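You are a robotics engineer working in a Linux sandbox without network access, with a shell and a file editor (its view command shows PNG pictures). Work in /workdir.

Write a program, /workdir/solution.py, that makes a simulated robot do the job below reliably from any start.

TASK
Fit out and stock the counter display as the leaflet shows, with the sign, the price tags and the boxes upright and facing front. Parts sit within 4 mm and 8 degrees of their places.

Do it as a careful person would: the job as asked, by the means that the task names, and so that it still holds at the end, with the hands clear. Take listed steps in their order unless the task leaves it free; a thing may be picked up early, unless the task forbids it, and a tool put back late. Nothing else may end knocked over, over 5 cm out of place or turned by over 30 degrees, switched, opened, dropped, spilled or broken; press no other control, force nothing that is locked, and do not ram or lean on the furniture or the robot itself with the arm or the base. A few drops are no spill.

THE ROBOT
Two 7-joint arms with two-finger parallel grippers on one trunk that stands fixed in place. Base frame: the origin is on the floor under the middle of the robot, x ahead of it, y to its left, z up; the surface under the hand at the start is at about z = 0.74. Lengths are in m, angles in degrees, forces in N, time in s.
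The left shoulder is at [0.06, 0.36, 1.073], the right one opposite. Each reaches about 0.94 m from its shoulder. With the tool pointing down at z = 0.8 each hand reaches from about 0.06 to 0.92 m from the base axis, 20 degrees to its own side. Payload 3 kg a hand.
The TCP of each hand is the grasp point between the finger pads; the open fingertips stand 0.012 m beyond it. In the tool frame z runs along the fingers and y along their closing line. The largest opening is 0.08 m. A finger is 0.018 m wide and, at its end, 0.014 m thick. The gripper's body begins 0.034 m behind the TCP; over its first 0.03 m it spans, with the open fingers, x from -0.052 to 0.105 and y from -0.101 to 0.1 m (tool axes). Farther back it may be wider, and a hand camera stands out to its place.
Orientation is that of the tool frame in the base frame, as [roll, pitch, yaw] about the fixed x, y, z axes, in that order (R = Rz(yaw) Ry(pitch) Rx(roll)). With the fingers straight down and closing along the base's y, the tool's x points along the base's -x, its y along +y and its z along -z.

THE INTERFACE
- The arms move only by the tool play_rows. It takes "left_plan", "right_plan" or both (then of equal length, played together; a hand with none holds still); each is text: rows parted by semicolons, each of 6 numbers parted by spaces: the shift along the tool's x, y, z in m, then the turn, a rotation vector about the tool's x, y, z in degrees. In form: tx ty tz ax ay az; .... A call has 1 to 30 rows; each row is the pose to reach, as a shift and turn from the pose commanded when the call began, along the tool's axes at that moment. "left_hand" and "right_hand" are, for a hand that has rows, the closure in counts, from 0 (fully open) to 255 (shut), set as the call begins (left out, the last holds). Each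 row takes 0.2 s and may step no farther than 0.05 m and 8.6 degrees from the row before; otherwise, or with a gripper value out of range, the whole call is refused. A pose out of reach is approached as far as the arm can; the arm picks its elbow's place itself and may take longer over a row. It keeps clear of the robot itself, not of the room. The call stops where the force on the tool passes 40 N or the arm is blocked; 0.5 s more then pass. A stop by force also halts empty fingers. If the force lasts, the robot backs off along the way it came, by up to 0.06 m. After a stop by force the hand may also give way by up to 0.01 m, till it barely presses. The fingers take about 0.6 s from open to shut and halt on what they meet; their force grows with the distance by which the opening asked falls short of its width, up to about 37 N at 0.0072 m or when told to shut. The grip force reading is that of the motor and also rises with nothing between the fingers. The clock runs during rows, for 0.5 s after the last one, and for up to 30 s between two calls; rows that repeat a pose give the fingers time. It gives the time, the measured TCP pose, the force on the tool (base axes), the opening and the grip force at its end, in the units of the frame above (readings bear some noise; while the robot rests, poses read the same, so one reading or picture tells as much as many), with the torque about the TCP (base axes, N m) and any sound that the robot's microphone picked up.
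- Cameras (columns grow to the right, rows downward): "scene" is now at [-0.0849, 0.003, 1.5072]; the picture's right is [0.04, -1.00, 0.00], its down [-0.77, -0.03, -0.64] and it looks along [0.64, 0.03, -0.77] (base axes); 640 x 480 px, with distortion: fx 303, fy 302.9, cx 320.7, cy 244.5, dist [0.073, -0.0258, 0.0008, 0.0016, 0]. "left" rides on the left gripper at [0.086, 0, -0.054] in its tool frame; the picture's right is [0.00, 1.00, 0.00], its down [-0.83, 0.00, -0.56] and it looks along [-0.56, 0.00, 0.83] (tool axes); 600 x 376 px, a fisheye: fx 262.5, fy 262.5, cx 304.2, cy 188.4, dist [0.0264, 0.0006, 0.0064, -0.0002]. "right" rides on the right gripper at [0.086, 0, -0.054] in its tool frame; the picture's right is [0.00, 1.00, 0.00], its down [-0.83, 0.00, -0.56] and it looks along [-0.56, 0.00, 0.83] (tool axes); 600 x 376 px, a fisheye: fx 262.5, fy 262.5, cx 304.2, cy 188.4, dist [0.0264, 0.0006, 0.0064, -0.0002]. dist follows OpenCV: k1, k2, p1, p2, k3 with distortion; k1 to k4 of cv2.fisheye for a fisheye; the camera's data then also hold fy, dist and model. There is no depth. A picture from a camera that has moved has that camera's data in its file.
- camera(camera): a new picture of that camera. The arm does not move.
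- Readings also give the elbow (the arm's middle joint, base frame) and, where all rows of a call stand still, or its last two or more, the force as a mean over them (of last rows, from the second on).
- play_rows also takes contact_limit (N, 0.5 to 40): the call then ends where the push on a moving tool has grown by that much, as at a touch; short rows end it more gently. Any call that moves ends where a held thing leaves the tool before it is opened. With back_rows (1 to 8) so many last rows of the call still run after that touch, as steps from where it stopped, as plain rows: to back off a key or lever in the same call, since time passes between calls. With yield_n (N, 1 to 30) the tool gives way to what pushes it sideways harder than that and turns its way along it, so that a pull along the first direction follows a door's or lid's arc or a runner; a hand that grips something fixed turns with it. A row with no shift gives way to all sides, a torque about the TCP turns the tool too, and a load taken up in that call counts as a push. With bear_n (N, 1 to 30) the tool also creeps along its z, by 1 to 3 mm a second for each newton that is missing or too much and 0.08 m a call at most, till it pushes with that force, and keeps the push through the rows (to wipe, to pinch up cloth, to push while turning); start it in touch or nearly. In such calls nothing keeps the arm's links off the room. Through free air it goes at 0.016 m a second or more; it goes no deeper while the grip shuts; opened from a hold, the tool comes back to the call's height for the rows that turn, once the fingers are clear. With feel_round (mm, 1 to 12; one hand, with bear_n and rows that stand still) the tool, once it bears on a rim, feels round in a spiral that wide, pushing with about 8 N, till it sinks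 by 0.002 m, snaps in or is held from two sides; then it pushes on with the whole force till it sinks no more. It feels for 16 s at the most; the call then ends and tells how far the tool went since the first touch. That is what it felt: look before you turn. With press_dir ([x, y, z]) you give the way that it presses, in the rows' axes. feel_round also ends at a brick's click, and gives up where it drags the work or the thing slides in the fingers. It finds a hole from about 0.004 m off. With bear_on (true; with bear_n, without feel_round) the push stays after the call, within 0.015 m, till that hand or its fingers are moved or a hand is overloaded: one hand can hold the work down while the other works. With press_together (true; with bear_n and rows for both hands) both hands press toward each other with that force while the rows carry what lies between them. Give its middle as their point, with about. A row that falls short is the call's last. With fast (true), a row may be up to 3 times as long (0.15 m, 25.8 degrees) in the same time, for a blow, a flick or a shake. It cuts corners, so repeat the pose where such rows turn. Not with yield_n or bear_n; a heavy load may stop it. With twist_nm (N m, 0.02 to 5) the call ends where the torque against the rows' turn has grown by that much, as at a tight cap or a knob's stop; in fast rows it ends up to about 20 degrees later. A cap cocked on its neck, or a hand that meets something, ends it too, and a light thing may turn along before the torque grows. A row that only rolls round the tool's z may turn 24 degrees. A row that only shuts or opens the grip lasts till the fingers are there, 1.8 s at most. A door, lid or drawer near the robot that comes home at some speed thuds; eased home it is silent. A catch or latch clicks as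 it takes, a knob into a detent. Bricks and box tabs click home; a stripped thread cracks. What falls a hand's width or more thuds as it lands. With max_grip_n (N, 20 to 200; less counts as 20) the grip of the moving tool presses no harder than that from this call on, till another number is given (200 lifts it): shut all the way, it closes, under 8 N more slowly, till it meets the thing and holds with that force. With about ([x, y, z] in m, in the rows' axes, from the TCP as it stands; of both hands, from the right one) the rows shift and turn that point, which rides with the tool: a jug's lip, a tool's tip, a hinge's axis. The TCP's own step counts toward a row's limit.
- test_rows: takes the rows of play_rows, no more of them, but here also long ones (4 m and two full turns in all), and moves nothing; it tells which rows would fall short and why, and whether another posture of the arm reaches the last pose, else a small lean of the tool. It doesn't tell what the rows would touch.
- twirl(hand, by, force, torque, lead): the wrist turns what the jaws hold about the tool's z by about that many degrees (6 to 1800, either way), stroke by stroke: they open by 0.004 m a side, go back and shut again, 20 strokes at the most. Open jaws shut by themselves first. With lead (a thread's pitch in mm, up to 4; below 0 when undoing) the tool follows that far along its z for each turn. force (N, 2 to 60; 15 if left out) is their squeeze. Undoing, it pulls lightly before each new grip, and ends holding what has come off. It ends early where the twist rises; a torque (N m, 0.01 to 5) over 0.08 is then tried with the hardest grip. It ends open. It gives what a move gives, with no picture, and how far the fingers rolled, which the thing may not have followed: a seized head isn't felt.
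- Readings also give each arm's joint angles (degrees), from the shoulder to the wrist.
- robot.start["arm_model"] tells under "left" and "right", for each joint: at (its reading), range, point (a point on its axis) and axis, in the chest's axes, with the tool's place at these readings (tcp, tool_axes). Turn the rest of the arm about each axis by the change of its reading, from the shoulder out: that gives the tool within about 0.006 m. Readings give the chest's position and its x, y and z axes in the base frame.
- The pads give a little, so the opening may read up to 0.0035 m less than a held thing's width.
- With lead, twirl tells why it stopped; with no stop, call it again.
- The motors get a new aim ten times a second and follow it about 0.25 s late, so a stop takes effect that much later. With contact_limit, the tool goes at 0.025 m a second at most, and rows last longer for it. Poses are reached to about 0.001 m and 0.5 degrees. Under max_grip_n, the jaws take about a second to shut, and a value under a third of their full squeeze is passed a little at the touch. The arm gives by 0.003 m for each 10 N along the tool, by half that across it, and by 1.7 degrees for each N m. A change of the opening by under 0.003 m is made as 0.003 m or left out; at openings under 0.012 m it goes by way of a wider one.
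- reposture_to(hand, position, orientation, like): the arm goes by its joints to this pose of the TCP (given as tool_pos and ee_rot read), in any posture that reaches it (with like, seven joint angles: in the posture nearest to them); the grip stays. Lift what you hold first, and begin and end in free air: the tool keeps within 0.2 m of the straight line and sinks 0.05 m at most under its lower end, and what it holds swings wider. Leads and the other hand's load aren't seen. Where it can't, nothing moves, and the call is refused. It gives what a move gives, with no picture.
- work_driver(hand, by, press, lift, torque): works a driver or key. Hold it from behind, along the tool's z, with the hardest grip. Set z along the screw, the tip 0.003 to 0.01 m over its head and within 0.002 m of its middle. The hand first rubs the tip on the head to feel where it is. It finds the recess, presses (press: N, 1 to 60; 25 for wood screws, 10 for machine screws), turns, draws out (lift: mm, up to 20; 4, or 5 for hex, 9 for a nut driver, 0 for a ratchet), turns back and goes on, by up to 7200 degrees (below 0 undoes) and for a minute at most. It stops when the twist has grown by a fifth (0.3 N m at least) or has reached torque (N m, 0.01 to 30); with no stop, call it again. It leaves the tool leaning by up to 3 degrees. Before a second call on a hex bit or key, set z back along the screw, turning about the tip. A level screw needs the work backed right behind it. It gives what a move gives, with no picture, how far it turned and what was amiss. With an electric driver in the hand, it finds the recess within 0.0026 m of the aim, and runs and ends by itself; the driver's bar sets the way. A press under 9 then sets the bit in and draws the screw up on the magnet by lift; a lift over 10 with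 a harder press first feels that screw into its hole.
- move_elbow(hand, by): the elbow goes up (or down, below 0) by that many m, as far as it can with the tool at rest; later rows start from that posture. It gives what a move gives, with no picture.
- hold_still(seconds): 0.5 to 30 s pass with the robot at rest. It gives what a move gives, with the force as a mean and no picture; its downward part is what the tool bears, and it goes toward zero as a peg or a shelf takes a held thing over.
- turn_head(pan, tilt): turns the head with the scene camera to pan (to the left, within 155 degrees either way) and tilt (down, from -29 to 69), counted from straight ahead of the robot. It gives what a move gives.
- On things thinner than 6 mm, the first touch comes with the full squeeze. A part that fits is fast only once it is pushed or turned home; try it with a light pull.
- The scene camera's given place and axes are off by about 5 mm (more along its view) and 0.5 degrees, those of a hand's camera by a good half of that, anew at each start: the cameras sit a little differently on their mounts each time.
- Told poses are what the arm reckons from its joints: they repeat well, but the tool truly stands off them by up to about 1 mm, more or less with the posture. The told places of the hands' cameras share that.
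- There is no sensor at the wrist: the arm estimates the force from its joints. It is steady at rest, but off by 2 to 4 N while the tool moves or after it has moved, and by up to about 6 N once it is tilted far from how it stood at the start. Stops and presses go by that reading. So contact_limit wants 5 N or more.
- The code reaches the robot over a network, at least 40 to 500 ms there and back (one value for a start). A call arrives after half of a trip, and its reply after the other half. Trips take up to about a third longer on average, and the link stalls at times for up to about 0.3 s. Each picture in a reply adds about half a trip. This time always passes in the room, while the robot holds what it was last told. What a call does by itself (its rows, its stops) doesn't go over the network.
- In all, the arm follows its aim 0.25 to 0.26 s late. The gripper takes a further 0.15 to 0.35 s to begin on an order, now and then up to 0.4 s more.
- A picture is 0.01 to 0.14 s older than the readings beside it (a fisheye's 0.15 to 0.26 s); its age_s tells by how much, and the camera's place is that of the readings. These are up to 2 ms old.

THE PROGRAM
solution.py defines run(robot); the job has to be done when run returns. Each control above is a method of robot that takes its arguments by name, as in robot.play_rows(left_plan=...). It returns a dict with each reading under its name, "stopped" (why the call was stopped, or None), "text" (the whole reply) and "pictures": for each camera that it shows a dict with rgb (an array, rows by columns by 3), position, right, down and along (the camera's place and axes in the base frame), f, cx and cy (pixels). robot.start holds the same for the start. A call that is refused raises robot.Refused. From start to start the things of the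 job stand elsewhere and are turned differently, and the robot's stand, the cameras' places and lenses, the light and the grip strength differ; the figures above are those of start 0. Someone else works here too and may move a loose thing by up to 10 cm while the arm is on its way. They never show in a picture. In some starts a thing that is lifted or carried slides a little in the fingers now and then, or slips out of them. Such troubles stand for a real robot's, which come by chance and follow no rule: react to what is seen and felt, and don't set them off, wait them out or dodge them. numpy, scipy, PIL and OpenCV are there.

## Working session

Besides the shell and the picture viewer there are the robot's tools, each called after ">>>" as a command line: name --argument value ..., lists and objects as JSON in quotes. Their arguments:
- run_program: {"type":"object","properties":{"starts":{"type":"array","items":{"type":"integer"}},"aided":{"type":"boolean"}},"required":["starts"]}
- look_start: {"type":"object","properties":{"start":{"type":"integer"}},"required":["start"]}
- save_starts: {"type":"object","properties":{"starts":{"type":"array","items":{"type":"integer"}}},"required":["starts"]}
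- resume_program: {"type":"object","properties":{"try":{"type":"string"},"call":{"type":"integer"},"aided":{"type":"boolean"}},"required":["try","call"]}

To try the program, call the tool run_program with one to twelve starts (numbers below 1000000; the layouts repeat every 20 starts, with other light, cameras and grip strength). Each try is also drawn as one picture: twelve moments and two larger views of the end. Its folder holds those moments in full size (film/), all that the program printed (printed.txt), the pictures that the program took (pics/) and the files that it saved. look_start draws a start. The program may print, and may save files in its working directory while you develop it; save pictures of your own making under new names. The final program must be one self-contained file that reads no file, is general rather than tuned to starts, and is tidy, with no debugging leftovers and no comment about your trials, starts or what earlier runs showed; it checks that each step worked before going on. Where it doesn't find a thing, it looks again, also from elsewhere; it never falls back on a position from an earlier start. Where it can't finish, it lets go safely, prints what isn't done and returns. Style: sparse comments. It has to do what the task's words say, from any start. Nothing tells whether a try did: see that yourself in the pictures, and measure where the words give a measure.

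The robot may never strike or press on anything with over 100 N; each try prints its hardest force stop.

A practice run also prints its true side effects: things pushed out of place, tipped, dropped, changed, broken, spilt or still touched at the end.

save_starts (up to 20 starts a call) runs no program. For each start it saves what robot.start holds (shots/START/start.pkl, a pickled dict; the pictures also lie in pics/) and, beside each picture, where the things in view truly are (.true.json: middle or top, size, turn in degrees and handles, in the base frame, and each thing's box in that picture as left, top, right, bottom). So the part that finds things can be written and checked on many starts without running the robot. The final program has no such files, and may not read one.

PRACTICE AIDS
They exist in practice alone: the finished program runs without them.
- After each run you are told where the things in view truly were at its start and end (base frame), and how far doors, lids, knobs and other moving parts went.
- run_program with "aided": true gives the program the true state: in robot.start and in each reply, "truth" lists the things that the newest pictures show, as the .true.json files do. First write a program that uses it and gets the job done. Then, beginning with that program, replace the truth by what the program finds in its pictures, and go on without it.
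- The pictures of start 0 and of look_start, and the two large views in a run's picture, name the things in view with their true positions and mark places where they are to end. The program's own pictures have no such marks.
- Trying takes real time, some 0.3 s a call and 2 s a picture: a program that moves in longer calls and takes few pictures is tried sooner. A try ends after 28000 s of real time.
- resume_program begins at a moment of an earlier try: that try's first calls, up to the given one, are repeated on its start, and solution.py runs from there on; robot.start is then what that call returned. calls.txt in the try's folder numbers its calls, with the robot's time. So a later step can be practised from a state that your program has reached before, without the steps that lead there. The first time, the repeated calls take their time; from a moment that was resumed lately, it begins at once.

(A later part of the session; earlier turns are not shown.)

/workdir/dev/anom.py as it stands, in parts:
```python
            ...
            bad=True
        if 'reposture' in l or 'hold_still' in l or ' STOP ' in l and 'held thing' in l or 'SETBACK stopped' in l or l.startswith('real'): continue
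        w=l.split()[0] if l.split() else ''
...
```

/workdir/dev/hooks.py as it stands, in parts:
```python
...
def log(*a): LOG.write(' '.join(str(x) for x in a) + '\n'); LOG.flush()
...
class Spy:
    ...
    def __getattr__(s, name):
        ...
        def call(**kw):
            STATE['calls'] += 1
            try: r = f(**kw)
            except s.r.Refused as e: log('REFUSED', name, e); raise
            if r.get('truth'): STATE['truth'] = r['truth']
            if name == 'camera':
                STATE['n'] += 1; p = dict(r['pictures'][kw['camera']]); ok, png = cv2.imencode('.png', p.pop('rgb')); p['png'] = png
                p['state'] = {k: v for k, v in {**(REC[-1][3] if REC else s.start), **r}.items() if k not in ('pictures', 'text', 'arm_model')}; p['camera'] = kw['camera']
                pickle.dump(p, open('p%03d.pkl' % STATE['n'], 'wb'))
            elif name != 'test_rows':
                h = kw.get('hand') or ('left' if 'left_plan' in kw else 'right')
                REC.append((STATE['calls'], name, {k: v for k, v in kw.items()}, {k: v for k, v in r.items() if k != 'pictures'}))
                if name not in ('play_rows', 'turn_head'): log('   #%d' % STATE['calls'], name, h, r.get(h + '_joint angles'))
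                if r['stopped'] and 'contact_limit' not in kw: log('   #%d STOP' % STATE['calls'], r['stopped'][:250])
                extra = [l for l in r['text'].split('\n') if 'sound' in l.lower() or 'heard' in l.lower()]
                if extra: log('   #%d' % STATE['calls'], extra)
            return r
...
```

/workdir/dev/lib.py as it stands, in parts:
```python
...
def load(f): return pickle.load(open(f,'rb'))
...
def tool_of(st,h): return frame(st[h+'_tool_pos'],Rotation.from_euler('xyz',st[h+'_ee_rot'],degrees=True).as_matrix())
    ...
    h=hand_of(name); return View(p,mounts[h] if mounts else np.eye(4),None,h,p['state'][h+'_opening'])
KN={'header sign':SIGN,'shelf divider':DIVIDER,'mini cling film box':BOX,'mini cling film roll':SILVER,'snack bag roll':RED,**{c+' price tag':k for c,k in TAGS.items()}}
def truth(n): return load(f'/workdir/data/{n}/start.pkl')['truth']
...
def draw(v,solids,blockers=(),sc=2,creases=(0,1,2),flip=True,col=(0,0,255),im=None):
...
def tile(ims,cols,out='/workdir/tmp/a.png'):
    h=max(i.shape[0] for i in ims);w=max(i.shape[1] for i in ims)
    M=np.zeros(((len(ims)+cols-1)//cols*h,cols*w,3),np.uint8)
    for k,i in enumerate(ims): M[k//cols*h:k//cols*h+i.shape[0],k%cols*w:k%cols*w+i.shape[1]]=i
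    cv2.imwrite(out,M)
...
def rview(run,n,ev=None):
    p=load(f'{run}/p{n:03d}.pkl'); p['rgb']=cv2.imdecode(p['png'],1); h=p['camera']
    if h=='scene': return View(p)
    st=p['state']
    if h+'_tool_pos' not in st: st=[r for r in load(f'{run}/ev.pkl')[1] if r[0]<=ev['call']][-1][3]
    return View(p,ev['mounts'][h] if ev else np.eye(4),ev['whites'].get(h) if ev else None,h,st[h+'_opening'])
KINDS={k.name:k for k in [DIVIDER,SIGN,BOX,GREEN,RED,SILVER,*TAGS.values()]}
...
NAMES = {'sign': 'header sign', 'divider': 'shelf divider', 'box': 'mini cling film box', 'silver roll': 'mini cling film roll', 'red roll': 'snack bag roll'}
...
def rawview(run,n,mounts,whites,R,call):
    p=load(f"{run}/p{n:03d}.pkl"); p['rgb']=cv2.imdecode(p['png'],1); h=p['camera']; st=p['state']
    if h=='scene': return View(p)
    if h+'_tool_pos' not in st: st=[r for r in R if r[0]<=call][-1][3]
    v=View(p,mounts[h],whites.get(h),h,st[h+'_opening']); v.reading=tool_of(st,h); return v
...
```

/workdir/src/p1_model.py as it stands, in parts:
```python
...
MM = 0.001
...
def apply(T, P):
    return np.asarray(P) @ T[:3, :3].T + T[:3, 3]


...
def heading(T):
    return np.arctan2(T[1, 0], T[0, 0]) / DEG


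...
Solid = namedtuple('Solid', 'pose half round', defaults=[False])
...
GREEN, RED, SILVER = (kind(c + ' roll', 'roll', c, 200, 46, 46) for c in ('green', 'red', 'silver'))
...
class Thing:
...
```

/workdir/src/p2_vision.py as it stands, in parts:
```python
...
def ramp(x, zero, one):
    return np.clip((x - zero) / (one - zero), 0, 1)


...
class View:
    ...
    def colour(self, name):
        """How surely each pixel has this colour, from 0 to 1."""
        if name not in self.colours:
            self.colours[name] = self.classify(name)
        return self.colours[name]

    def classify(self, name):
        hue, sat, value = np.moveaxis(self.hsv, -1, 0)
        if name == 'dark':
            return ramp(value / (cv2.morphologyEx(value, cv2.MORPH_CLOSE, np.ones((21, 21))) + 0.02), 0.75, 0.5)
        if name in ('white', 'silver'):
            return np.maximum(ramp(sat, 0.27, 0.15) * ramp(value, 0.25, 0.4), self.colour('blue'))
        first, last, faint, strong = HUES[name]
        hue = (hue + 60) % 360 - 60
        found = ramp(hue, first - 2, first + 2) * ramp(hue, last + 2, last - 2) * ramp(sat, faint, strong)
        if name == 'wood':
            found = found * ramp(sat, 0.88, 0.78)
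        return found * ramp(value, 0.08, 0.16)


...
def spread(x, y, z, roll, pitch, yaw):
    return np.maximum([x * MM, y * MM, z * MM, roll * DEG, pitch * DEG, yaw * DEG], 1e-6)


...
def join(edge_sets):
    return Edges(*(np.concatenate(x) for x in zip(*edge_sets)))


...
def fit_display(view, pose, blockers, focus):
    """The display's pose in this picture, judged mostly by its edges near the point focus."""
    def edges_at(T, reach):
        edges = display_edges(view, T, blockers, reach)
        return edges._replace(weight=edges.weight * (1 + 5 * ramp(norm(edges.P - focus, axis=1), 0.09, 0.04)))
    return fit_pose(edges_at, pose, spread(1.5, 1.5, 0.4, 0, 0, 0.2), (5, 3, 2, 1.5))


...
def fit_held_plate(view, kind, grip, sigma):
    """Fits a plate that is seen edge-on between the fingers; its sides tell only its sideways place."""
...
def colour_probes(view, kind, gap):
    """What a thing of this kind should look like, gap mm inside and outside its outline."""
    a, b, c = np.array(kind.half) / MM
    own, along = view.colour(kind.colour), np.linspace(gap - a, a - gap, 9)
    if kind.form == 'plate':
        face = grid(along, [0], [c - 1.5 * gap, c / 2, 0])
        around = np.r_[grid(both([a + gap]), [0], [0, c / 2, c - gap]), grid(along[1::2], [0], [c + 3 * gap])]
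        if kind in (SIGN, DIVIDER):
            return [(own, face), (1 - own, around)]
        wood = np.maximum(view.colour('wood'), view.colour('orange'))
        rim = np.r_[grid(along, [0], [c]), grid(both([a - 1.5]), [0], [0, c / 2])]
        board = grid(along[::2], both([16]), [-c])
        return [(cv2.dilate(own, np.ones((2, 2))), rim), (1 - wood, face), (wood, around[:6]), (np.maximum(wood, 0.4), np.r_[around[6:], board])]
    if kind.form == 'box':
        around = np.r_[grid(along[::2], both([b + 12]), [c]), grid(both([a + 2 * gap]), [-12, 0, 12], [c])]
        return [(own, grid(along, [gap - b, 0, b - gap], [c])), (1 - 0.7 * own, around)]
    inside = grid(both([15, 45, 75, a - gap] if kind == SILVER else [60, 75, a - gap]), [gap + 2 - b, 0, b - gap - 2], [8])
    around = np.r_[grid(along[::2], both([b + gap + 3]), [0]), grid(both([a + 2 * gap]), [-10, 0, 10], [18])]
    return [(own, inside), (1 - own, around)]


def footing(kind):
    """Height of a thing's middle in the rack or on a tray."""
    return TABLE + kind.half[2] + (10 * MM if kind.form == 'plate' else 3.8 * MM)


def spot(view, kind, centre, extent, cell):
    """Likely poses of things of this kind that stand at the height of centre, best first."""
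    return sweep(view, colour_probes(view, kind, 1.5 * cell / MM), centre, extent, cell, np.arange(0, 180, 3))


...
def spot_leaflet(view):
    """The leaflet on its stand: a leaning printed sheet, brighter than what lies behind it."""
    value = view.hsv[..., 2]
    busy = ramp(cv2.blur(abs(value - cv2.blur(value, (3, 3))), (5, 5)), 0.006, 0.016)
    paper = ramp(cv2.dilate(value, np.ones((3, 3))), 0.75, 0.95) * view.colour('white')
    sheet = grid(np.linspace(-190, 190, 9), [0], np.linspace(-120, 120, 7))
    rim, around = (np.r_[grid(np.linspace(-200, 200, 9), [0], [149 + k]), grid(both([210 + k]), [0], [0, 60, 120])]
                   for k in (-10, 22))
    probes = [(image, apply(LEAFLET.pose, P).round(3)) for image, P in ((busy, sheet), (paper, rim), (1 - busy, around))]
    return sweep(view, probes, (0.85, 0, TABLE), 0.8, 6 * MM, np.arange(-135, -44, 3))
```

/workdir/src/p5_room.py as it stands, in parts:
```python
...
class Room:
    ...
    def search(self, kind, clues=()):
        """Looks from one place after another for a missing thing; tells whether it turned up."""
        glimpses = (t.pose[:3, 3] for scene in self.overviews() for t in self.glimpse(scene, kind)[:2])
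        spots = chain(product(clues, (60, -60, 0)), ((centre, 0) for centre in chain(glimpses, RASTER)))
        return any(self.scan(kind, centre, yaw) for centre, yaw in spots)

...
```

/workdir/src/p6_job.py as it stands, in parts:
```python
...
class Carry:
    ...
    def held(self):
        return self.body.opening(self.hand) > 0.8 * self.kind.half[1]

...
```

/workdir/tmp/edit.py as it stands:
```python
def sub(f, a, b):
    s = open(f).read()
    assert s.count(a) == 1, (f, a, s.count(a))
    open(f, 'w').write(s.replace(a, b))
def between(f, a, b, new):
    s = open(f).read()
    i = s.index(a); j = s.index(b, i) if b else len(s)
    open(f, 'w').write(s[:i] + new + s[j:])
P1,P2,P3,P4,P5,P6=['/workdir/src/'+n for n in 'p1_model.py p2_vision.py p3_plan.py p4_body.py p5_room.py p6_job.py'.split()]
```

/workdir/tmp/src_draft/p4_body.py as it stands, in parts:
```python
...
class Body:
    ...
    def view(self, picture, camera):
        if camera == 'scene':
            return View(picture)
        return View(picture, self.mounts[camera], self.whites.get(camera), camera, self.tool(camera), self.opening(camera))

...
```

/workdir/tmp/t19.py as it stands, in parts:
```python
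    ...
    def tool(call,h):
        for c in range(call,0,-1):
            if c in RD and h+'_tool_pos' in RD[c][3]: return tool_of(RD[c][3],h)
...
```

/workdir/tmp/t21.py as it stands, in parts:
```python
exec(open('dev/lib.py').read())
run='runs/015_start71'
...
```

View /workdir/tmp/a.png

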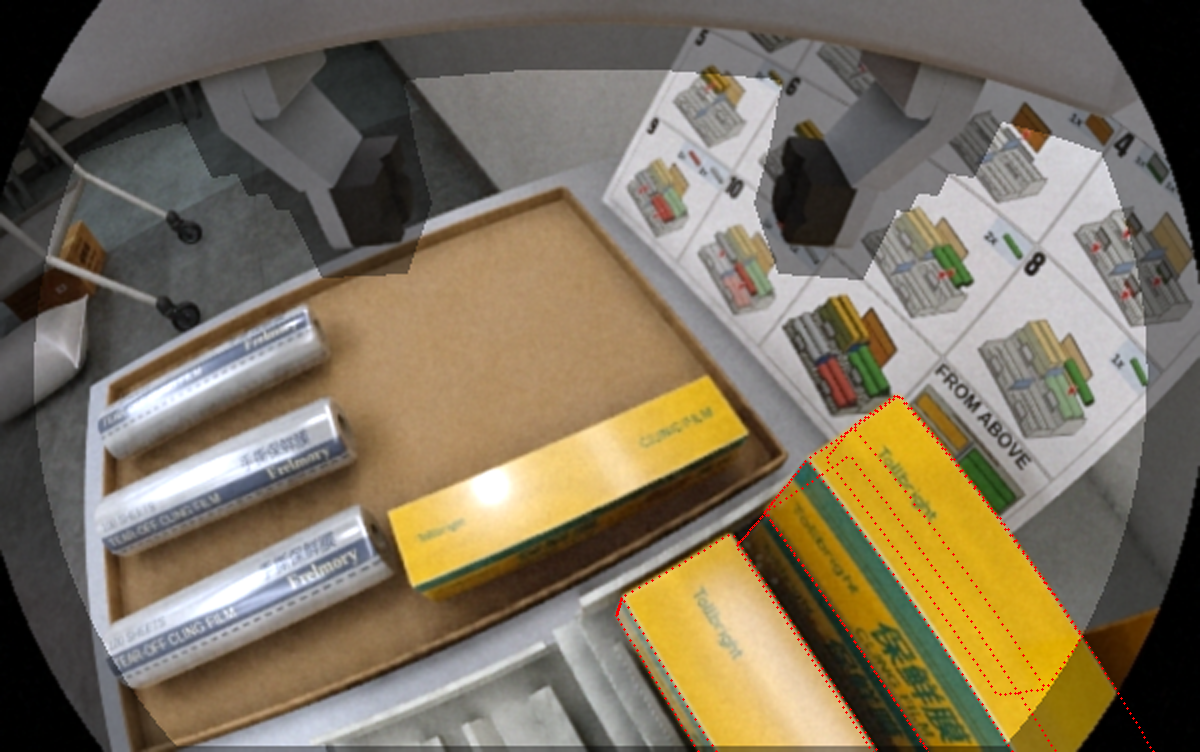

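```bash
cd /workdir && cat > tmp/t22.py <<'EOF'
exec(open('dev/lib.py').read())
for run in sorted(glob.glob('runs/01[0-9]_*')):
    if not os.path.exists(run+'/ev.pkl'): continue
    E,R=load(run+'/ev.pkl')
    for i,r in enumerate(R):
        if r[3].get('stopped') and 'held thing' in r[3]['stopped']:
            h='left' if 'left_plan' in r[2] else 'right'
            g=[e for e in E if e['what']=='gripped' and e['call']<=r[0]][-1]
            T=tool_of(r[3],h)@inv(g['grip'])
            nxt=[e for e in E if e['call']>r[0] and e['truth']][:1]
            name=NAMES.get(g['kind'],g['kind'].replace(' tag',' price tag'))
            c=[t for t in (nxt[0]['truth'] if nxt else []) if t['name']==name]
            t=min(c,key=lambda t:norm(np.array(t['centre'])[:2]-T[:2,3])) if c else None
            print(run[5:],g['kind'],'s%.0f'%(g['grip'][0,3]/MM),'moved',((T[:3,3]-g['pose'][:3,3])/MM).round(), 'calls',r[0]-g['call'],'->',t and (((np.array(t['centre'])-g['pose'][:3,3])/MM).round(),round(t['yaw']-heading(g['pose'])),t['tilt']))
EOF
python3 tmp/t22.py; grep -n -A60 'red tag\|green tag' runs/015_start65/log.txt | grep -v ' scan ' | head -24 | cut -c1-170
```

```text
014_start68 box s-31 moved [-0. -1. 53.] calls 1 -> (array([-4., -0., -0.]), 2, 0)
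015_start61 box s-33 moved [-0. -0. 60.] calls 1 -> (array([-6., -2., -0.]), 2, 0)
015_start65 green tag s-0 moved [ 265. -165.  139.] calls 2 -> (array([ 264., -165.,   59.]), -3, 0)
015_start66 box s-32 moved [ 1. -0. 42.] calls 1 -> (array([-2., -0., -0.]), 0, 0)
015_start66 box s-88 moved [ 0.  0. 57.] calls 1 -> (array([-5.,  0., -0.]), 1, 0)
015_start71 box s-33 moved [-0. -0. 67.] calls 1 -> (array([-10.,  -3.,  -0.]), 0, 0)
015_start71 box s-79 moved [-1.  0. 80.] calls 1 -> (array([-13.,  -1.,  -0.]), -3, 0)
015_start73 box s-46 moved [-0.  1. 80.] calls 1 -> (array([-20.,   3.,  -0.]), 0, 0)
52:green tag: r c1.1 s1 cam+1 ln-0 rl0 rel[-0 0] t=326
53-   #166 reposture_to right [54.9, 19.3, 2.0, 119.6, -0.5, 40.9, -34.8]
54-  pre p37 #167 sup1.00 [0.1 -0.9 -0.1 0.0 -0.1 0.4] e1.00 true[-0.1 0.4 0.1] y-0 t0
55-  near p38 #173 sup1.00 [-0.0 0.0 -0.0 0.0 -0.0 -0.3] e1.00 true[-0.1 0.4 0.1] y0 t0
56-  gripped p39 #179 op2.4 F[0.0 -1.3 0.4] true[-0.3 0.3 0.1] y-0 t0 d[0.0 -0.0 0.0 -0.0 -0.0 -0.0]
57-   #181 STOP stopped in row 13 (right hand): the held thing left the tool; the commanded pose is now the measured one
58-  note p39 #181 CARRY stopped in row 13 (right hand): the held thing left the tool; the commanded pose is now the measured one
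59-   #182 hold_still right [37.9, 18.4, -7.9, 115.9, 3.0, 46.0, -60.5]
63-   #193 reposture_to right [-45.7, -35.0, 0.7, 140.3, 0.2, 74.7, -45.0]
65-   #199 reposture_to right [-1.6, -3.6, 3.9, 133.8, 0.4, 49.8, 2.0]
71-   #217 reposture_to left [45.6, -6.3, 3.7, 138.9, 0.8, 47.2, 48.8]
74-   #222 reposture_to left [-46.0, -34.7, 1.1, 140.2, 0.6, 74.1, -45.6]
79-  note p57 #232 SETBACK stopped in row 13 (right hand): the held thing left the tool; the commanded pose is now the measured one
80:green tag: l c9.4 s10 cam-1 ln-36 rl0 rel[-0 0] t=474
81-   #237 reposture_to left [48.1, 48.3, 2.1, 70.8, -1.4, 60.8, -85.2]
82-  pre p58 #238 sup0.27 [-3.6 0.2 -0.0 0.0 -0.0 -0.3] e0.24 
83-   #241 reposture_to left [-46.1, -34.8, 1.0, 140.2, 0.5, 74.3, -45.6]
84-  again p59 #244 sup0.16 [-4.0 0.1 0.0 0.0 -0.0 -0.5] e0.15 
86-   #248 reposture_to right [16.3, 5.9, -1.6, 121.9, 0.3, 52.7, 74.4]
89-   #253 reposture_to right [-45.8, -34.7, 0.7, 140.2, 0.6, 74.3, -45.9]
90-   #257 reposture_to right [-3.6, -3.6, 5.9, 133.7, 0.9, 50.0, 2.0]
97-   #277 reposture_to left [47.3, -6.4, 1.9, 138.5, 0.5, 47.8, 48.7]
100-   #282 reposture_to left [-45.9, -34.9, 0.7, 140.4, 0.5, 74.5, -45.5]
105-   #296 reposture_to left [9.9, 13.5, 0.7, 113.1, 0.0, 53.4, 10.6]
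```

```bash
cd /workdir && grep -n -A45 '^silver roll, top' runs/015_start73/log.txt | cut -c1-170 | head -50
```

```text
264:silver roll, top: l c6.8 s-66 cam-1 ln0 rl14 rel[-4 6] t=1428
265-   #702 reposture_to left [44.7, 4.8, -0.5, 134.8, 0.0, 40.4, -45.3]
266-  pre p145 #703 sup0.40 [0.6 -3.0 0.0 -0.0 -0.0 2.7] e0.03 
267-  again p146 #705 sup0.27 [8.0 -3.1 5.6 0.0 5.0 3.1] e0.02 
268-   #708 reposture_to left [-46.0, -34.9, 1.0, 140.2, 0.3, 74.7, -45.3]
269-  note p147 #710 scan silver roll [0.43 0.   0.77]
270-   #713 reposture_to left [41.8, -5.5, 1.6, 138.0, 0.4, 47.0, -17.0]
271-  note p148 #714 scan silver roll [0.43 0.   0.77]
272-  note p149 #716 scan silver roll [0.43 0.   0.77]
273:silver roll, top: r c3.3 s29 cam+1 ln2 rl14 rel[-6 6] t=1480
274-   #718 reposture_to left [-45.8, -34.6, 0.7, 140.2, 0.2, 74.4, -45.8]
275-  pre p150 #720 sup0.18 [-0.1 0.3 0.0 0.0 -0.0 0.3] e0.14 
276-  again p151 #722 sup0.12 [7.8 0.2 -0.0 0.0 -0.0 0.4] e0.11 
277-  note p152 #724 scan silver roll [ 0.46 -0.21  0.77]
278-   #726 reposture_to right [24.7, -15.2, 0.2, 148.4, 0.2, 46.8, 84.7]
279-  note p153 #727 scan silver roll [ 0.46 -0.21  0.77]
280-  note p154 #729 scan silver roll [ 0.46 -0.21  0.77]
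281-   #731 reposture_to right [-45.9, -34.9, 0.5, 140.5, 0.4, 74.3, -45.6]
282-   #735 reposture_to right [30.3, 18.5, 1.2, 106.1, -0.3, 55.5, 31.4]
283-  note p156 #736 scan silver roll [ 0.63 -0.03  0.77]
284-   #738 reposture_to right [-10.1, -1.7, -25.2, 133.1, -1.2, 48.3, -34.3]
285-  note p157 #739 scan silver roll [ 0.51 -0.65  0.77]
286-  note p159 #744 scan silver roll [0.5  0.69 0.77]
287:silver roll, top: l c3.4 s-25 cam-1 ln-0 rl15 rel[-3 8] t=1548
288-  pre p160 #746 sup0.71 [0.6 0.7 -0.0 0.0 0.0 0.0] e0.19 true[-24.6 0.9 0.2] y-0 t90
289-  again p161 #748 sup0.72 [-9.2 0.8 0.8 0.0 0.1 0.1] e0.03 true[-14.8 0.8 -0.6] y-0 t90
290-  note p162 #750 scan silver roll [0.43 0.53 0.77]
291:silver roll, top: l c3.4 s-24 cam-1 ln-0 rl14 rel[-5 7] t=1561
292-  pre p163 #752 sup0.99 [1.1 -0.6 -0.1 -0.0 0.2 0.0] e1.00 true[-1.4 0.8 0.3] y-0 t90
293-  near p164 #758 sup0.95 [0.2 0.1 0.1 0.0 0.0 0.0] e1.00 true[-1.6 0.7 0.2] y-0 t90
294-  gripped p165 #764 op45.6 F[0.0 0.2 -0.2] true[-1.5 0.1 0.4] y1 t89 d[0.0 -0.0 -0.0 -0.0 0.0 0.0]
295-  slide p166 #766 m0.99 [0.0 0.0 0.0]
296-  watch p166 #766 op45.6 F[0.4 -0.9 -2.9] true[-1.2 0.8 0.4] y1 t89 d[0.0 -0.0 -0.0 -0.0 0.0 0.0]
297-  slide p167 #769 m0.89 [-0.1 0.1 -0.0]
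298-  watch p167 #769 op45.6 F[0.2 -1.0 -2.3] true[-2.1 -0.1 0.6] y0 t70 d[0.0 -0.0 -0.0 -0.0 0.0 0.0]
299-  sight p167 #769 sup0.64/392 [1.2 0.3 0.1 0.2]
300-  down p167 #773 short0.7 F[-0.3 -0.5 -1.8]  q[1 17 16 142 -52 12 -20]
301-   #777 reposture_to left [-6.0, -1.2, 30.7, 132.8, 0.8, 48.1, -62.4]
302-  post p168 #779 sup0.79 [-0.3 0.4 -0.1 0.0 0.3 0.1] e0.68 true[-1.9 -0.9 -0.5] y-0 t73
303-real 1241 s cpu 163
```

```bash
cd /workdir && head -12 runs/015_start73/log.txt | cut -c1-420; cat > tmp/t23.py <<'EOF'
exec(open('dev/lib.py').read())
run='runs/015_start73'
E,R=load(run+'/ev.pkl')
e=[e for e in E if e['what']=='survey'][0]
print([(k,p[:3,3]) for k,p in e['things'] if 'silver' in k]); print(e['display'][:3,3])
vs=[rawview(run,n,e['mounts'],e['whites'],R,30) for n in (1,10,11)]
tile([draw(v,[Thing(KINDS[k],p).solid for k,p in e['things'] if 'silver' in k],sc=1) for v in vs],2)
EOF
python3 tmp/t23.py
```

```text
   #2 reposture_to left [-46.0, -34.8, 0.9, 140.2, 0.5, 74.6, -45.6]
   #7 reposture_to left [44.7, -4.3, 2.2, 124.6, -16.5, 54.7, 76.2]
   #15 reposture_to left [-45.9, -34.7, 0.7, 140.2, 0.4, 74.3, -45.7]
   #22 reposture_to right [30.7, 23.2, 0.3, 81.1, 0.0, 75.8, -104.0]
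  calibrated p7 #23 0.76 [599.7 37.5 739.6] -86.9 ([0.599, 0.038, 0.797], -87.0)
   #30 reposture_to right [-45.8, -35.0, 0.7, 140.0, 0.3, 75.0, -45.2]
   #32 reposture_to left [43.9, -22.4, 1.6, 136.8, 0.8, 65.3, 44.9]
   #35 reposture_to left [-5.6, 1.7, -3.8, 125.0, -0.1, 53.3, -9.5]
   #38 reposture_to left [53.5, -24.3, 1.9, 150.6, 0.7, 53.8, 54.7]
  survey p12 #39 18 red[-3.1 -0.6 0.3] y0 ; red; red[-6.7 87.7 0.2] y4 ; gre; gre; gre; sil; box[0.0 1.2 -0.3] y0; box[-0.4 1.3 -0.3] y-0; box[-0.9 1.2 -0.3] y0; box[-0.9 1.3 -0.3] y-0; sig[-1.4 -0.5 0.1] y-1; div[-1.2 -0.9 0.0] y-1; div[-0.8 -0.2 0.0] y0; yel[-0.6 -1.3 0.0] y-1; gre[-1.3 -1.0 0.0] y-0; whi[-1.3 -0.4 0.0] y-1; red[-1.1 -1.0 0.0] y0
   #41 reposture_to left [-45.9, -34.6, 0.6, 140.3, 0.4, 74.4, -45.8]
   #43 reposture_to right [41.8, -4.7, 2.0, 137.0, 0.4, 47.4, -16.3]
[('silver roll', array([0.43, 0.  , 0.77]))]
[0.6  0.04 0.74]
```

View /workdir/tmp/a.png

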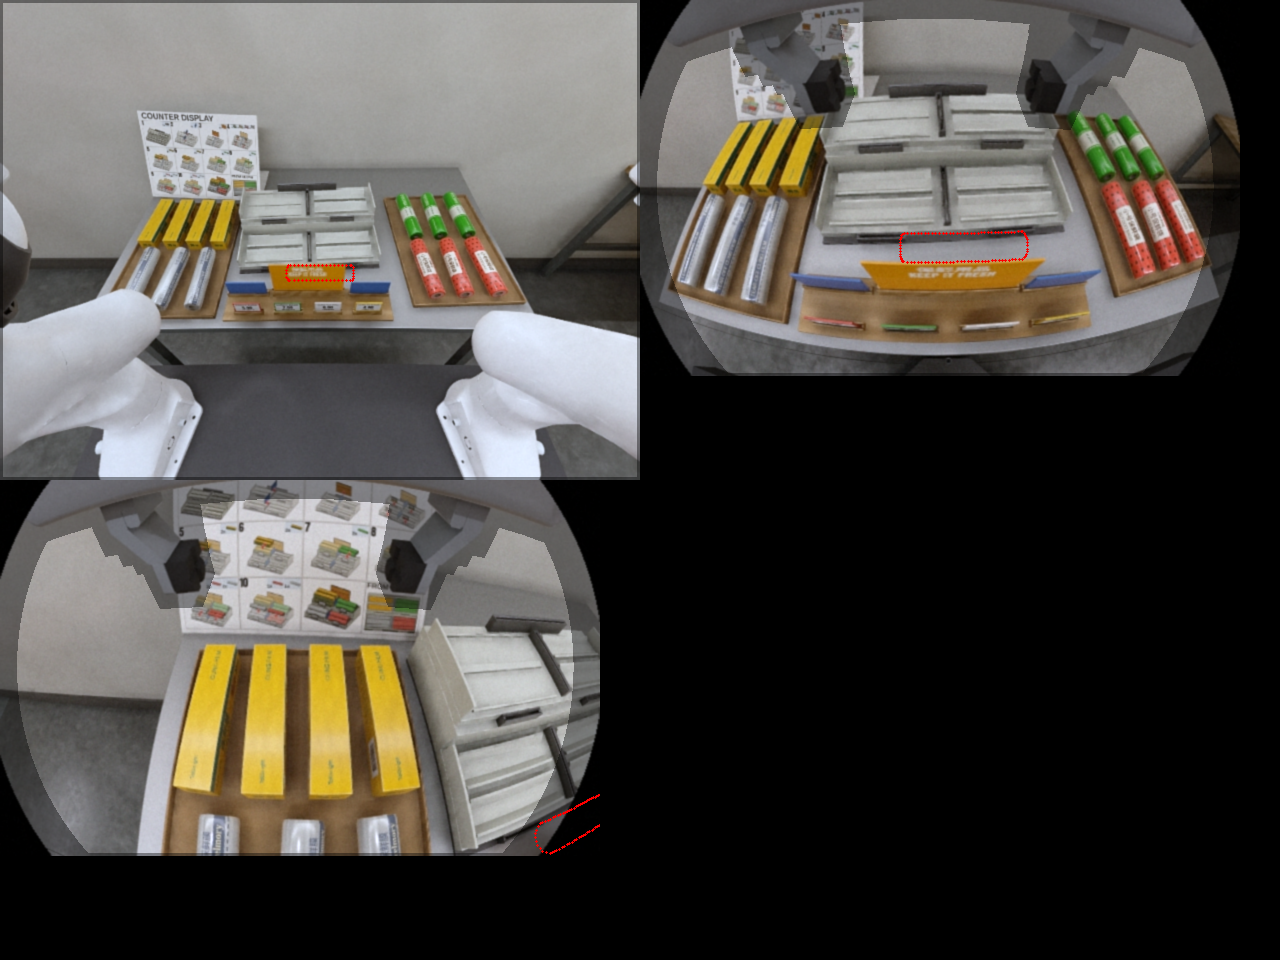

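```bash
cd /workdir && cat > tmp/t24.py <<'EOF'
exec(open('dev/lib.py').read())
import sys
out=[]
for run in sorted(glob.glob('runs/01[0-9]_*')):
    if not os.path.exists(run+'/ev.pkl'): continue
    E,R=load(run+'/ev.pkl'); p=load(run+'/p001.pkl')
    if p['camera']!='scene': continue
    n=int(run.split('start')[1])%20
    TT=load(f'data/{n}/start.pkl')['truth']
    v=rview(run,1)
    line=run[5:]
    for kind,name in ((SILVER,'mini cling film roll'),):
        tr=[np.array(t['centre']) for t in TT if t['name']==name]
        c=spot(v,kind,(0.55,0,footing(kind)),0.8,4*MM)
        line+=' n%d '%len(tr)+' '.join('%.2f%s'%(s,'*' if tr and min(norm(t-P[:3,3]) for t in tr)<0.04 else '') for s,P in c[:6])
    print(line)
EOF
python3 tmp/t24.py; ls data; ls shots | head -30
```

```text
010_start13 n3 0.88* 0.84* 0.81* 0.63 0.60 0.58
011_start41 n3 0.91* 0.90* 0.86* 0.62 0.58 0.55
011_start42 n3 0.90* 0.83* 0.79* 0.67 0.59 0.58
011_start43 n3 0.93* 0.89* 0.86* 0.65 0.60 0.58
011_start44 n3 0.92* 0.78* 0.70* 0.60 0.59 0.58
011_start45 n3 0.88* 0.87* 0.80* 0.64 0.59 0.57
011_start46 n3 0.86* 0.84* 0.80* 0.58 0.58 0.56
012_start40 n3 0.90* 0.86* 0.81* 0.63 0.58 0.57
012_start47 n3 0.85* 0.79* 0.77* 0.59 0.57 0.56
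012_start48 n3 0.88* 0.83* 0.78* 0.60 0.58 0.56
012_start49 n3 0.88* 0.85* 0.77* 0.59 0.58 0.57
012_start54 n3 0.84* 0.83* 0.76* 0.64 0.58 0.55
012_start59 n3 0.82* 0.78* 0.75* 0.64 0.62 0.59
014_start60 n3 0.92* 0.81* 0.79* 0.62 0.60 0.55
014_start62 n3 0.87* 0.79* 0.74* 0.65 0.58 0.56
014_start67 n3 0.81* 0.79* 0.76* 0.57 0.57 0.57
014_start68 n3 0.94* 0.89* 0.88* 0.60 0.57 0.56
015_start61 n3 0.94* 0.77* 0.62* 0.60 0.59 0.55
015_start63 n3 0.90* 0.83* 0.82* 0.63 0.58 0.57
015_start64 n3 0.90* 0.85* 0.83* 0.62 0.59 0.58
015_start65 n3 0.90* 0.86* 0.85* 0.60 0.60 0.58
015_start66 n3 0.85* 0.80* 0.79* 0.58 0.58 0.58
015_start69 n3 0.93* 0.89* 0.85* 0.60 0.57 0.56
015_start70 n3 0.89* 0.80* 0.71* 0.61 0.60 0.58
015_start71 n3 0.90* 0.88* 0.87* 0.65 0.62 0.61
015_start72 n3 0.85* 0.74* 0.68* 0.62 0.58 0.56
015_start73 n3 0.90* 0.67* 0.64 0.63 0.59 0.56*
015_start87 n3 0.81* 0.79* 0.78* 0.57 0.56 0.56
015_start88 n3 0.94* 0.89* 0.86* 0.58 0.57 0.57
0
1
10
11
12
13
14
15
16
17
18
19
2
3
4
5
6
7
8
9
0
1
10
11
12
13
14
15
16
17
18
19
2
3
4
5
6
7
8
9
```

```bash
cd /workdir && cp -r src src_v15 && cat > tmp/e1.py <<'EOF'
exec(open('/workdir/tmp/edit.py').read())
sub(P2,"""        if name in ('white', 'silver'):
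            return np.maximum""","""        if name == 'print':
            return ramp(cv2.blur(abs(value - cv2.blur(value, (3, 3))), (5, 5)), 0.006, 0.016)
        if name in ('white', 'silver'):
            return np.maximum""")
sub(P2,"""    value = view.hsv[..., 2]
    busy = ramp(cv2.blur(abs(value - cv2.blur(value, (3, 3))), (5, 5)), 0.006, 0.016)
    paper = ramp(cv2.dilate(value, np.ones((3, 3))), 0.75, 0.95) * view.colour('white')
""","""    busy = view.colour('print')
    paper = ramp(cv2.dilate(view.hsv[..., 2], np.ones((3, 3))), 0.75, 0.95) * view.colour('white')
""")
sub(P2,"""    return [(own, inside), (1 - own, around)]
""","""    if kind == SILVER:
        return [(own, inside), (view.colour('print'), inside), (np.maximum(view.colour('wood'), 0.7 - 0.7 * own), around)]
    return [(own, inside), (1 - own, around)]
""")
EOF
python3 tmp/e1.py && python3 tmp/t24.py
```

```text
010_start13 n3 0.84* 0.76* 0.64* 0.45 0.44 0.43
011_start41 n3 0.85* 0.78* 0.69* 0.39* 0.38 0.37
011_start42 n3 0.84* 0.75* 0.65* 0.47 0.45 0.44
011_start43 n3 0.85* 0.70* 0.64* 0.38* 0.36 0.35
011_start44 n3 0.87* 0.64* 0.64* 0.46* 0.45 0.45
011_start45 n3 0.83* 0.80* 0.67* 0.44 0.44 0.41
011_start46 n3 0.75* 0.73* 0.56* 0.39 0.38 0.36
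012_start40 n3 0.84* 0.76* 0.65* 0.41* 0.40 0.39
012_start47 n3 0.70* 0.68* 0.66* 0.42* 0.40 0.39
012_start48 n3 0.81* 0.69* 0.59* 0.40 0.39 0.39
012_start49 n3 0.83* 0.77* 0.63* 0.46* 0.45 0.44
012_start54 n3 0.79* 0.76* 0.63* 0.46 0.44 0.42
012_start59 n3 0.77* 0.71* 0.61* 0.45 0.44 0.43
014_start60 n3 0.84* 0.70* 0.61* 0.41 0.39 0.38
014_start62 n3 0.80* 0.71* 0.56* 0.46 0.43 0.40
014_start67 n3 0.70* 0.65* 0.65* 0.43* 0.41 0.39*
014_start68 n3 0.85* 0.75* 0.66* 0.42* 0.38 0.37
015_start61 n3 0.85* 0.65* 0.45* 0.39* 0.37 0.36
015_start63 n3 0.85* 0.70* 0.63* 0.41 0.37 0.37
015_start64 n3 0.84* 0.77* 0.65* 0.43 0.43 0.42*
015_start65 n3 0.86* 0.76* 0.65* 0.41* 0.40 0.38
015_start66 n3 0.73* 0.72* 0.59* 0.41 0.41 0.37
015_start69 n3 0.85* 0.76* 0.65* 0.41* 0.40 0.38
015_start70 n3 0.83* 0.63* 0.60* 0.42 0.40 0.39
015_start71 n3 0.85* 0.82* 0.69* 0.42 0.40 0.40
015_start72 n3 0.78* 0.62* 0.50* 0.42* 0.41 0.37
015_start73 n3 0.83* 0.56* 0.40 0.40 0.38 0.37
015_start87 n3 0.72* 0.71* 0.66* 0.44 0.43* 0.41*
015_start88 n3 0.87* 0.78* 0.61* 0.42 0.39* 0.39
```

```bash
cd /workdir && cat > tmp/t25.py <<'EOF'
import glob,re,sys
for run in sorted(sum([glob.glob('runs/'+a) for a in sys.argv[1:]],[])):
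    out=[];cur=None
    for l in open(run+'/log.txt'):
        m=re.match(r'([a-z ,]+): [lr] c',l)
        if m:
            cur=None
            if 'roll' not in m.group(1) and 'box' not in m.group(1): cur=[''.join(w[0] for w in m.group(1).split())+':']; out.append(cur)
        m=re.search(r'down .*short(\S+)',l)
        if m and cur is not None and float(m.group(1))>4.5: cur.append('%.0f'%float(m.group(1)))
        if cur is not None and 'shown' in l: cur.append('S')
    print(run[5:],' | '.join(' '.join(c) for c in out if len(c)>1))
EOF
python3 tmp/t25.py '01[1-5]_*'; grep -A14 '^sign' runs/015_start70/log.txt | head -16 | cut -c1-150;  grep -A14 '^sign' runs/015_start73/log.txt | head -16 | cut -c1-150
```

```text
011_start41 s: 29
011_start42 yt: 16
011_start43 yt: 15 | wt: 15 | rt: 14
011_start44 yt: 16 | rt: 14
011_start45 
011_start46 ld: 16 | wt: 14
012_start40 
012_start47 
012_start48 s: 29 29 29 29
012_start49 gt: 16 | rt: 17
012_start54 
012_start59 gt: 16 | rt: 15
sign: l c1.3 s-30 cam-1 ln3 rl0 rel[0 0] t=243
  pre p25 #106 sup0.98 [0.2 -1.2 -0.1 -0.0 0.1 0.1] e1.00 true[1.1 -0.1 0.2] y0 t0
  near p26 #112 sup0.93 [-0.1 -0.1 -0.0 0.0 0.0 -0.0] e1.00 true[1.2 0.1 0.2] y0 t0
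  gripped p27 #118 op2.6 F[-1.2 1.0 -2.5] true[1.0 0.5 0.2] y0 t0 d[0.0 0.0 0.0 0.0 0.0 -0.0]
  watch p28 #121 op2.6 F[0.2 -0.5 -2.2] true[1.0 -0.1 0.7] y-0 t0 d[0.5 -0.1 0.0 -0.0 -0.0 0.0]
  sight p28 #121 sup0.78/360 [0.1 0.4 0.0 -0.0]
  down p28 #126 short0.5 F[-0.4 0.6 -1.0]  q[18 47 9 60 -5 72 -66]
  watch p29 #127 op2.6 F[-0.4 0.6 -1.0] true[3.3 -0.3 0.3] y0 t0 d[-2.0 -0.1 -0.2 -0.0 0.1 0.0]
  sight p29 #127 sup0.89/404 [0.3 0.2 -0.1 -0.0]
  down p29 #131 short26.1 F[0.5 0.8 -2.0] stopped in row 9 (left hand):  q[18 48 10 61 -4 71 -67]
  down p29 #132 short23.0 F[-1.0 0.5 -3.3] stopped in row 8 (left hand):  q[17 48 10 61 -4 70 -68]
  post p30 #137 sup0.22 [-2.4 2.4 0.1 -0.0 -0.1 -1.7] e0.25 true[0.6 0.3 14.2] y1 t8
  again p31 #139 sup0.61 [-1.3 1.7 0.3 -0.0 -6.7 -0.0] e0.67 true[-0.5 1.0 14.0] y-0 t8
  note p31 #139 MISPLACED [-1.3 1.7 0.3 -0.0 -6.7 -0.0]
sign: l c2.0 s-27 cam-1 ln4 rl0 rel[0 0] t=314
  post p32 #141 sup0.57 [-1.1 2.9 0.1 -0.0 -0.2 0.3] e0.40 true[0.5 -1.9 14.0] y-1 t8
sign: l c1.1 s-24 cam-1 ln0 rl0 rel[0 0] t=266
  pre p30 #127 sup1.00 [-0.1 0.2 -0.1 0.0 0.1 -0.4] e1.00 true[-1.3 -0.6 0.1] y-0 t0
  near p31 #133 sup0.98 [0.2 -0.6 0.0 0.0 -0.0 -0.1] e1.00 true[-1.5 -0.0 0.1] y-0 t0
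  gripped p32 #139 op2.7 F[0.0 -0.1 -0.7] true[-1.3 -0.6 0.0] y-0 t0 d[0.0 0.0 -0.0 -0.0 0.0 0.0]
  watch p33 #142 op2.7 F[-0.2 -0.6 -0.7] true[-0.7 -0.7 0.5] y-0 t0 d[0.3 -0.1 0.0 0.0 -0.0 -0.0]
  sight p33 #142 sup0.74/338 [0.6 0.1 -0.0 -0.1]
  down p33 #147 short0.4 F[-0.5 0.1 -0.8]  q[18 41 7 70 -5 69 -62]
  watch p34 #148 op2.7 F[-0.5 0.1 -0.8] true[-1.1 -0.3 -0.5] y-0 t0 d[0.3 -0.1 0.0 0.0 -0.0 -0.0]
  sight p34 #148 sup0.85/385 [0.9 -0.1 -0.3 -0.1]
  down p34 #152 short27.0 F[-1.3 2.0 1.2] stopped in row 9 (left hand):  q[18 41 7 71 -5 68 -62]
  down p34 #153 short23.8 F[-1.4 2.3 1.6] stopped in row 7 (left hand):  q[17 41 8 72 -5 67 -62]
  post p35 #158 sup0.23 [-4.4 2.7 0.0 -0.0 -0.0 -0.3] e0.25 true[-3.2 -3.1 13.1] y0 t8
  again p36 #160 sup0.98 [-7.5 1.3 14.2 -0.0 -7.6 0.0] e1.00 true[-0.1 -1.6 -1.0] y-0 t8
  note p36 #160 MISPLACED [-7.5 1.3 14.2 -0.0 -7.6 0.0]
sign: l c1.6 s-24 cam-1 ln0 rl0 rel[0 0] t=329
  post p37 #162 sup0.99 [0.5 -0.0 -0.0 -0.0 -0.0 0.1] e0.80 true[-0.6 -1.6 -1.1] y-0 t8Traceback (most recent call last):
  File "/workdir/tmp/t25.py", line 4, in <module>
    for l in open(run+'/log.txt'):
             ~~~~^^^^^^^^^^^^^^^^
FileNotFoundError: [Errno 2] No such file or directory: 'runs/013_start47/log.txt'
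```

```bash
cd /workdir && python3 tmp/t25.py '01[45]_*'
```

```text
014_start60 s: S | wt: S | wt: S 18 | rt: S
014_start62 s: S | yt: 15 | gt: 15 | wt: S 18 18 19 19 19 | rt: S
014_start67 s: S | wt: S
014_start68 s: S | wt: S | rt: S
015_start61 gt: S
015_start63 gt: 17
015_start64 wt: 16 | rt: 16
015_start65 
015_start66 wt: 18 18 20 19 | rt: 16
015_start69 wt: 16
015_start70 s: 26 23
015_start71 yt: 17 | gt: 18 | wt: 16
015_start72 wt: 16 15 18 18 | rt: 16
015_start73 s: 27 24
015_start87 
015_start88 
```

```bash
cd /workdir && cat tmp/t19.py; echo ------; cat tmp/t20.py; echo -----; cat tmp/t18.py
```

```text
exec(open('/workdir/dev/lib.py').read())
out=[]
for run in sorted(sum([glob.glob('runs/'+a) for a in sys.argv[1:]],[])):
    E,R=load(run+'/ev.pkl'); RD={r[0]:r for r in R}
    def tool(call,h):
        for c in range(call,0,-1):
            if c in RD and h+'_tool_pos' in RD[c][3]: return tool_of(RD[c][3],h)
    for i,e in enumerate(E):
        if e['what']=='grasp': place=e['place']; h=e['grasp'][1]
        if e['what']=='watch' and KINDS[e['kind']].form=='plate' and i+2<len(E) and E[i+2]['what']=='down' and E[i-1]['what']=='down':
            K=KINDS[e['kind']]; T0=tool(e['call'],h); P=T0@inv(e['grip']); tr=true_of(e,P); td=[t for t in e['truth'] if t['name']=='counter display']
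            if not tr or not td: continue
            D=e['display'].copy(); D[:2,3]=td[0]['centre'][:2]
            seat=D@[p for p in leaflet_steps() if p.name==place][0].pose
            P[:3,3]=tr['centre']; G=inv(T0)@P; c=E[i+2]['call']; cam=np.sign(e['grip'][0,0])
            foot=lambda T:apply(inv(seat)@T@G,[[cam*K.half[0],0,-K.half[2]],[-cam*K.half[0],0,-K.half[2]]])/MM
            a,b=foot(tool(c-1,h)),foot(tool(c,h)); short=(b[:,2].mean()+K.half[2]/MM)
            out.append((short,run[-2:],place[:9],h[0],a[:,0].mean()*cam,*a[:,1],b[:,0].mean()*cam,*b[:,1],tr['yaw']-td[0]['yaw']))
ok=np.array([o[4:] for o in out if o[0]<5]); print(len(ok),'ok: mean',ok.mean(0)[:6],'std',ok.std(0)[:6],'max',ok.max(0)[:6],'min',ok.min(0)[:6])
for o in out:
    if o[0]>=5: print('%4.1f %s %-9s %s hover x %4.1f y %4.1f %4.1f | stop x %4.1f y %4.1f %4.1f  yaw %s'%o)
print(tr)
------
exec(open('/workdir/dev/lib.py').read())
rows={}; data=[]
for run in sorted(glob.glob('runs/01[45]_*')):
    for e,v in each(('watch',),('plate',),[run]):
        E=e['E']; i=[k for k,x in enumerate(E) if x is e][0]
        if not(i+2<len(E) and E[i+2]['what']=='down' and E[i-1]['what']=='down'): continue
        place=[x for x in E[:i] if x['what']=='grasp'][-1]['place']; K=KINDS[e['kind']]; P=v.tool@inv(e['grip'])
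        tr=true_of(e,P); td=[t for t in e['truth'] if t['name']=='counter display']
        if not tr or not td: continue
        pl=[p for p in leaflet_steps() if p.name==place][0].pose; seat=E[i+1]['fit'][0]@pl
        D=e['display'].copy(); D[:2,3]=td[0]['centre'][:2]
        s=np.sign(seat[:3,0]@v.tool[:3,0]); a,_,c=K.half; rim=(30.4 if K==SIGN else 15.8)*MM-c
        xs=a+np.arange(-14,12,0.1)*MM; Q=apply(seat,np.c_[s*xs,0*xs,0*xs+rim]); prof=np.stack([v.sample(v.rgb[...,k],v.project(Q)) for k in (2,1,0)],-1)
        e_=apply(inv(seat),v.eye); ang=np.arctan2(s*e_[0]-a,e_[2]-rim)/DEG
        rows.setdefault(place,[]).append((ang,prof))
        data.append(dict(run=run,pic=e['pic'],place=place,true=apply(inv(D@pl),tr['centre'])[:2]/MM,v=v,grip=e['grip'],grip0=[x for x in E[:i] if x['what'] in('gripped','watch')][-1]['grip'],display=e['display'],things=e['things'],index=e['index'],fit=E[i+1]['fit'][0],pl=pl,kind=e['kind']))
ims=[]
for k,r in rows.items():
    r.sort(key=lambda x:x[0]); im=np.clip(np.array([p for _,p in r])**0.6*255,0,255).astype(np.uint8); im=cv2.resize(im,None,fx=1.5,fy=18,interpolation=cv2.INTER_NEAREST)
    for j,(ang,_) in enumerate(r): cv2.putText(im,'%d'%ang,(2,18*j+13),0,0.4,(255,0,255))
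    for x in (0,5): im[::3,int((14+x)*15)]=(0,255,0)
    ims.append(im); print(k)
tile(ims,4)
for d in data: d['v'].colours={}; d['v'].hsv=None; d['v'].rgb=d['v'].rgb.astype(np.float16)
pickle.dump(data,open('tmp/low.pkl','wb'))
-----
exec(open('/workdir/dev/lib.py').read())
ims=[]
for a in sys.argv[1:]:
    run,pic=a.split(':'); pic=int(pic); run=glob.glob('runs/0*_start'+run)[-1]
    for e,v in each(('watch',),runs=[run]):
        if e['pic']==pic:
            s=[x for x in e['E'] if x['what']=='sight' and x['pic']==pic][0]
            t=Thing(KINDS[e['kind']],v.tool@inv(e['grip'])); a_,_,c=t.kind.half
            P=apply(t.pose,[a_*np.sign(e['grip'][0,0])*-1,0,-c])
            if (P-v.tool[:3,3])@v.tool[:3,0]<0: P=apply(t.pose,[a_*np.sign(e['grip'][0,0]),0,-c])
            ims.append(crop(v,[],P,w=25,h=25,sc=7)); ims.append(crop(v,[t.solid],P,w=25,h=25,sc=7,more=placed(s['fit'][0],HOLDERS)))
tile(ims,4)
```

```bash
cd /workdir && cat > tmp/t26.py <<'EOF'
exec(open('/workdir/dev/lib.py').read())
data=load('tmp/low.pkl')
def prep(d):
    v=d['v']; v.rgb=v.rgb.astype(np.float32); v.hsv=cv2.cvtColor(v.rgb,cv2.COLOR_RGB2HSV); v.colours={}; return v
def evaluate(held,disp,label):
    res={}
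    for d in data:
        v=prep(d); K=KINDS[d['kind']]; g=held(v,K,d['grip0']); P=v.tool@inv(g); target=d['display']@d['pl']
        ends = apply(target, np.outer((-1, 1), [K.half[0], 0, 0]) - [0, 0, K.half[2]])
        bl=[Thing(KINDS[k],p).solid for i,(k,p) in enumerate(d['things']) if i!=d['index']]+[Solid(P,np.array(K.half)+2*MM)]
        D=disp(v,d['display'],bl,ends[(ends@v.tool[:3,0]).argmax()])
        cam=np.sign(target[:3,0]@v.tool[:3,0])
        e=(apply(inv(D@d['pl']),P[:3,3])[:2]/MM-d['true'])*[cam,1]
        res.setdefault(d['place'],[]).append(e); v.colours={}; v.hsv=None; v.rgb=v.rgb.astype(np.float16)
    print(label)
    for k,e in res.items():
        e=np.array(e); print('  %-14s n%d x mean %.1f std %.1f [%.1f %.1f] | y std %.1f [%.1f %.1f]'%(k,len(e),e[:,0].mean(),e[:,0].std(),e[:,0].min(),e[:,0].max(),e[:,1].std(),e[:,1].min(),e[:,1].max()))
    e=np.concatenate(list(res.values())); print('  all rms',np.sqrt((e**2).mean(0)),(abs(e[:,0])>1.8).sum())
H0=lambda v,K,g:fit_held_plate(v,K,g,spread(4,1,0.7,0.3,0.7,0.3))
D0=lambda v,D,b,f:fit_display(v,D,b,f).pose
if __name__=='__main__' and len(sys.argv)==1:
    evaluate(H0,D0,'now'); evaluate(H0,lambda v,D,b,f:D,'no display fit'); evaluate(lambda v,K,g:g,D0,'no plate fit')
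EOF
python3 tmp/t26.py
```

```text
now
  upper divider  n16 x mean -0.4 std 0.4 [-0.9 0.2] | y std 0.4 [-0.6 1.4]
  lower divider  n16 x mean -0.4 std 0.4 [-1.3 0.1] | y std 0.6 [-1.1 0.8]
  sign           n17 x mean 0.5 std 0.9 [-0.9 2.9] | y std 0.8 [-1.3 1.3]
  yellow tag     n15 x mean -0.3 std 0.3 [-1.0 0.4] | y std 0.5 [-0.5 1.5]
  green tag      n14 x mean 0.2 std 0.5 [-0.9 1.2] | y std 0.6 [-0.2 1.5]
  white tag      n21 x mean -0.4 std 1.3 [-3.0 1.6] | y std 0.5 [-1.0 0.8]
  red tag        n13 x mean 0.4 std 0.6 [-0.5 1.7] | y std 0.8 [-0.8 2.2]
  all rms [0.85 0.67] 4
no display fit
  upper divider  n16 x mean -0.8 std 0.7 [-2.4 0.7] | y std 0.6 [-1.4 0.9]
  lower divider  n16 x mean -1.3 std 0.5 [-2.2 -0.3] | y std 0.7 [-1.2 1.3]
  sign           n17 x mean -0.1 std 0.9 [-1.5 2.5] | y std 0.9 [-1.7 1.4]
  yellow tag     n15 x mean -0.9 std 0.6 [-1.7 0.7] | y std 0.7 [-0.7 2.2]
  green tag      n14 x mean -0.6 std 0.9 [-2.2 0.6] | y std 0.7 [-0.8 1.6]
  white tag      n21 x mean -0.9 std 0.5 [-1.8 0.0] | y std 0.7 [-0.8 1.8]
  red tag        n13 x mean -0.8 std 0.9 [-2.0 0.4] | y std 0.9 [-0.7 2.1]
  all rms [1.14 0.83] 8
no plate fit
  upper divider  n16 x mean -0.3 std 0.4 [-0.9 0.3] | y std 0.4 [-0.6 1.3]
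  lower divider  n16 x mean -0.5 std 0.4 [-1.3 0.1] | y std 0.6 [-1.1 0.7]
  sign           n17 x mean 0.4 std 0.7 [-0.8 1.5] | y std 0.8 [-1.3 1.3]
  yellow tag     n15 x mean -0.3 std 0.3 [-0.8 0.4] | y std 0.5 [-0.5 1.5]
  green tag      n14 x mean 0.2 std 0.5 [-0.7 1.2] | y std 0.6 [-0.2 1.5]
  white tag      n21 x mean -0.3 std 1.3 [-3.0 1.6] | y std 0.5 [-1.0 0.8]
  red tag        n13 x mean 0.5 std 0.6 [-0.5 1.7] | y std 0.8 [-0.8 2.2]
  all rms [0.8  0.66] 3
```

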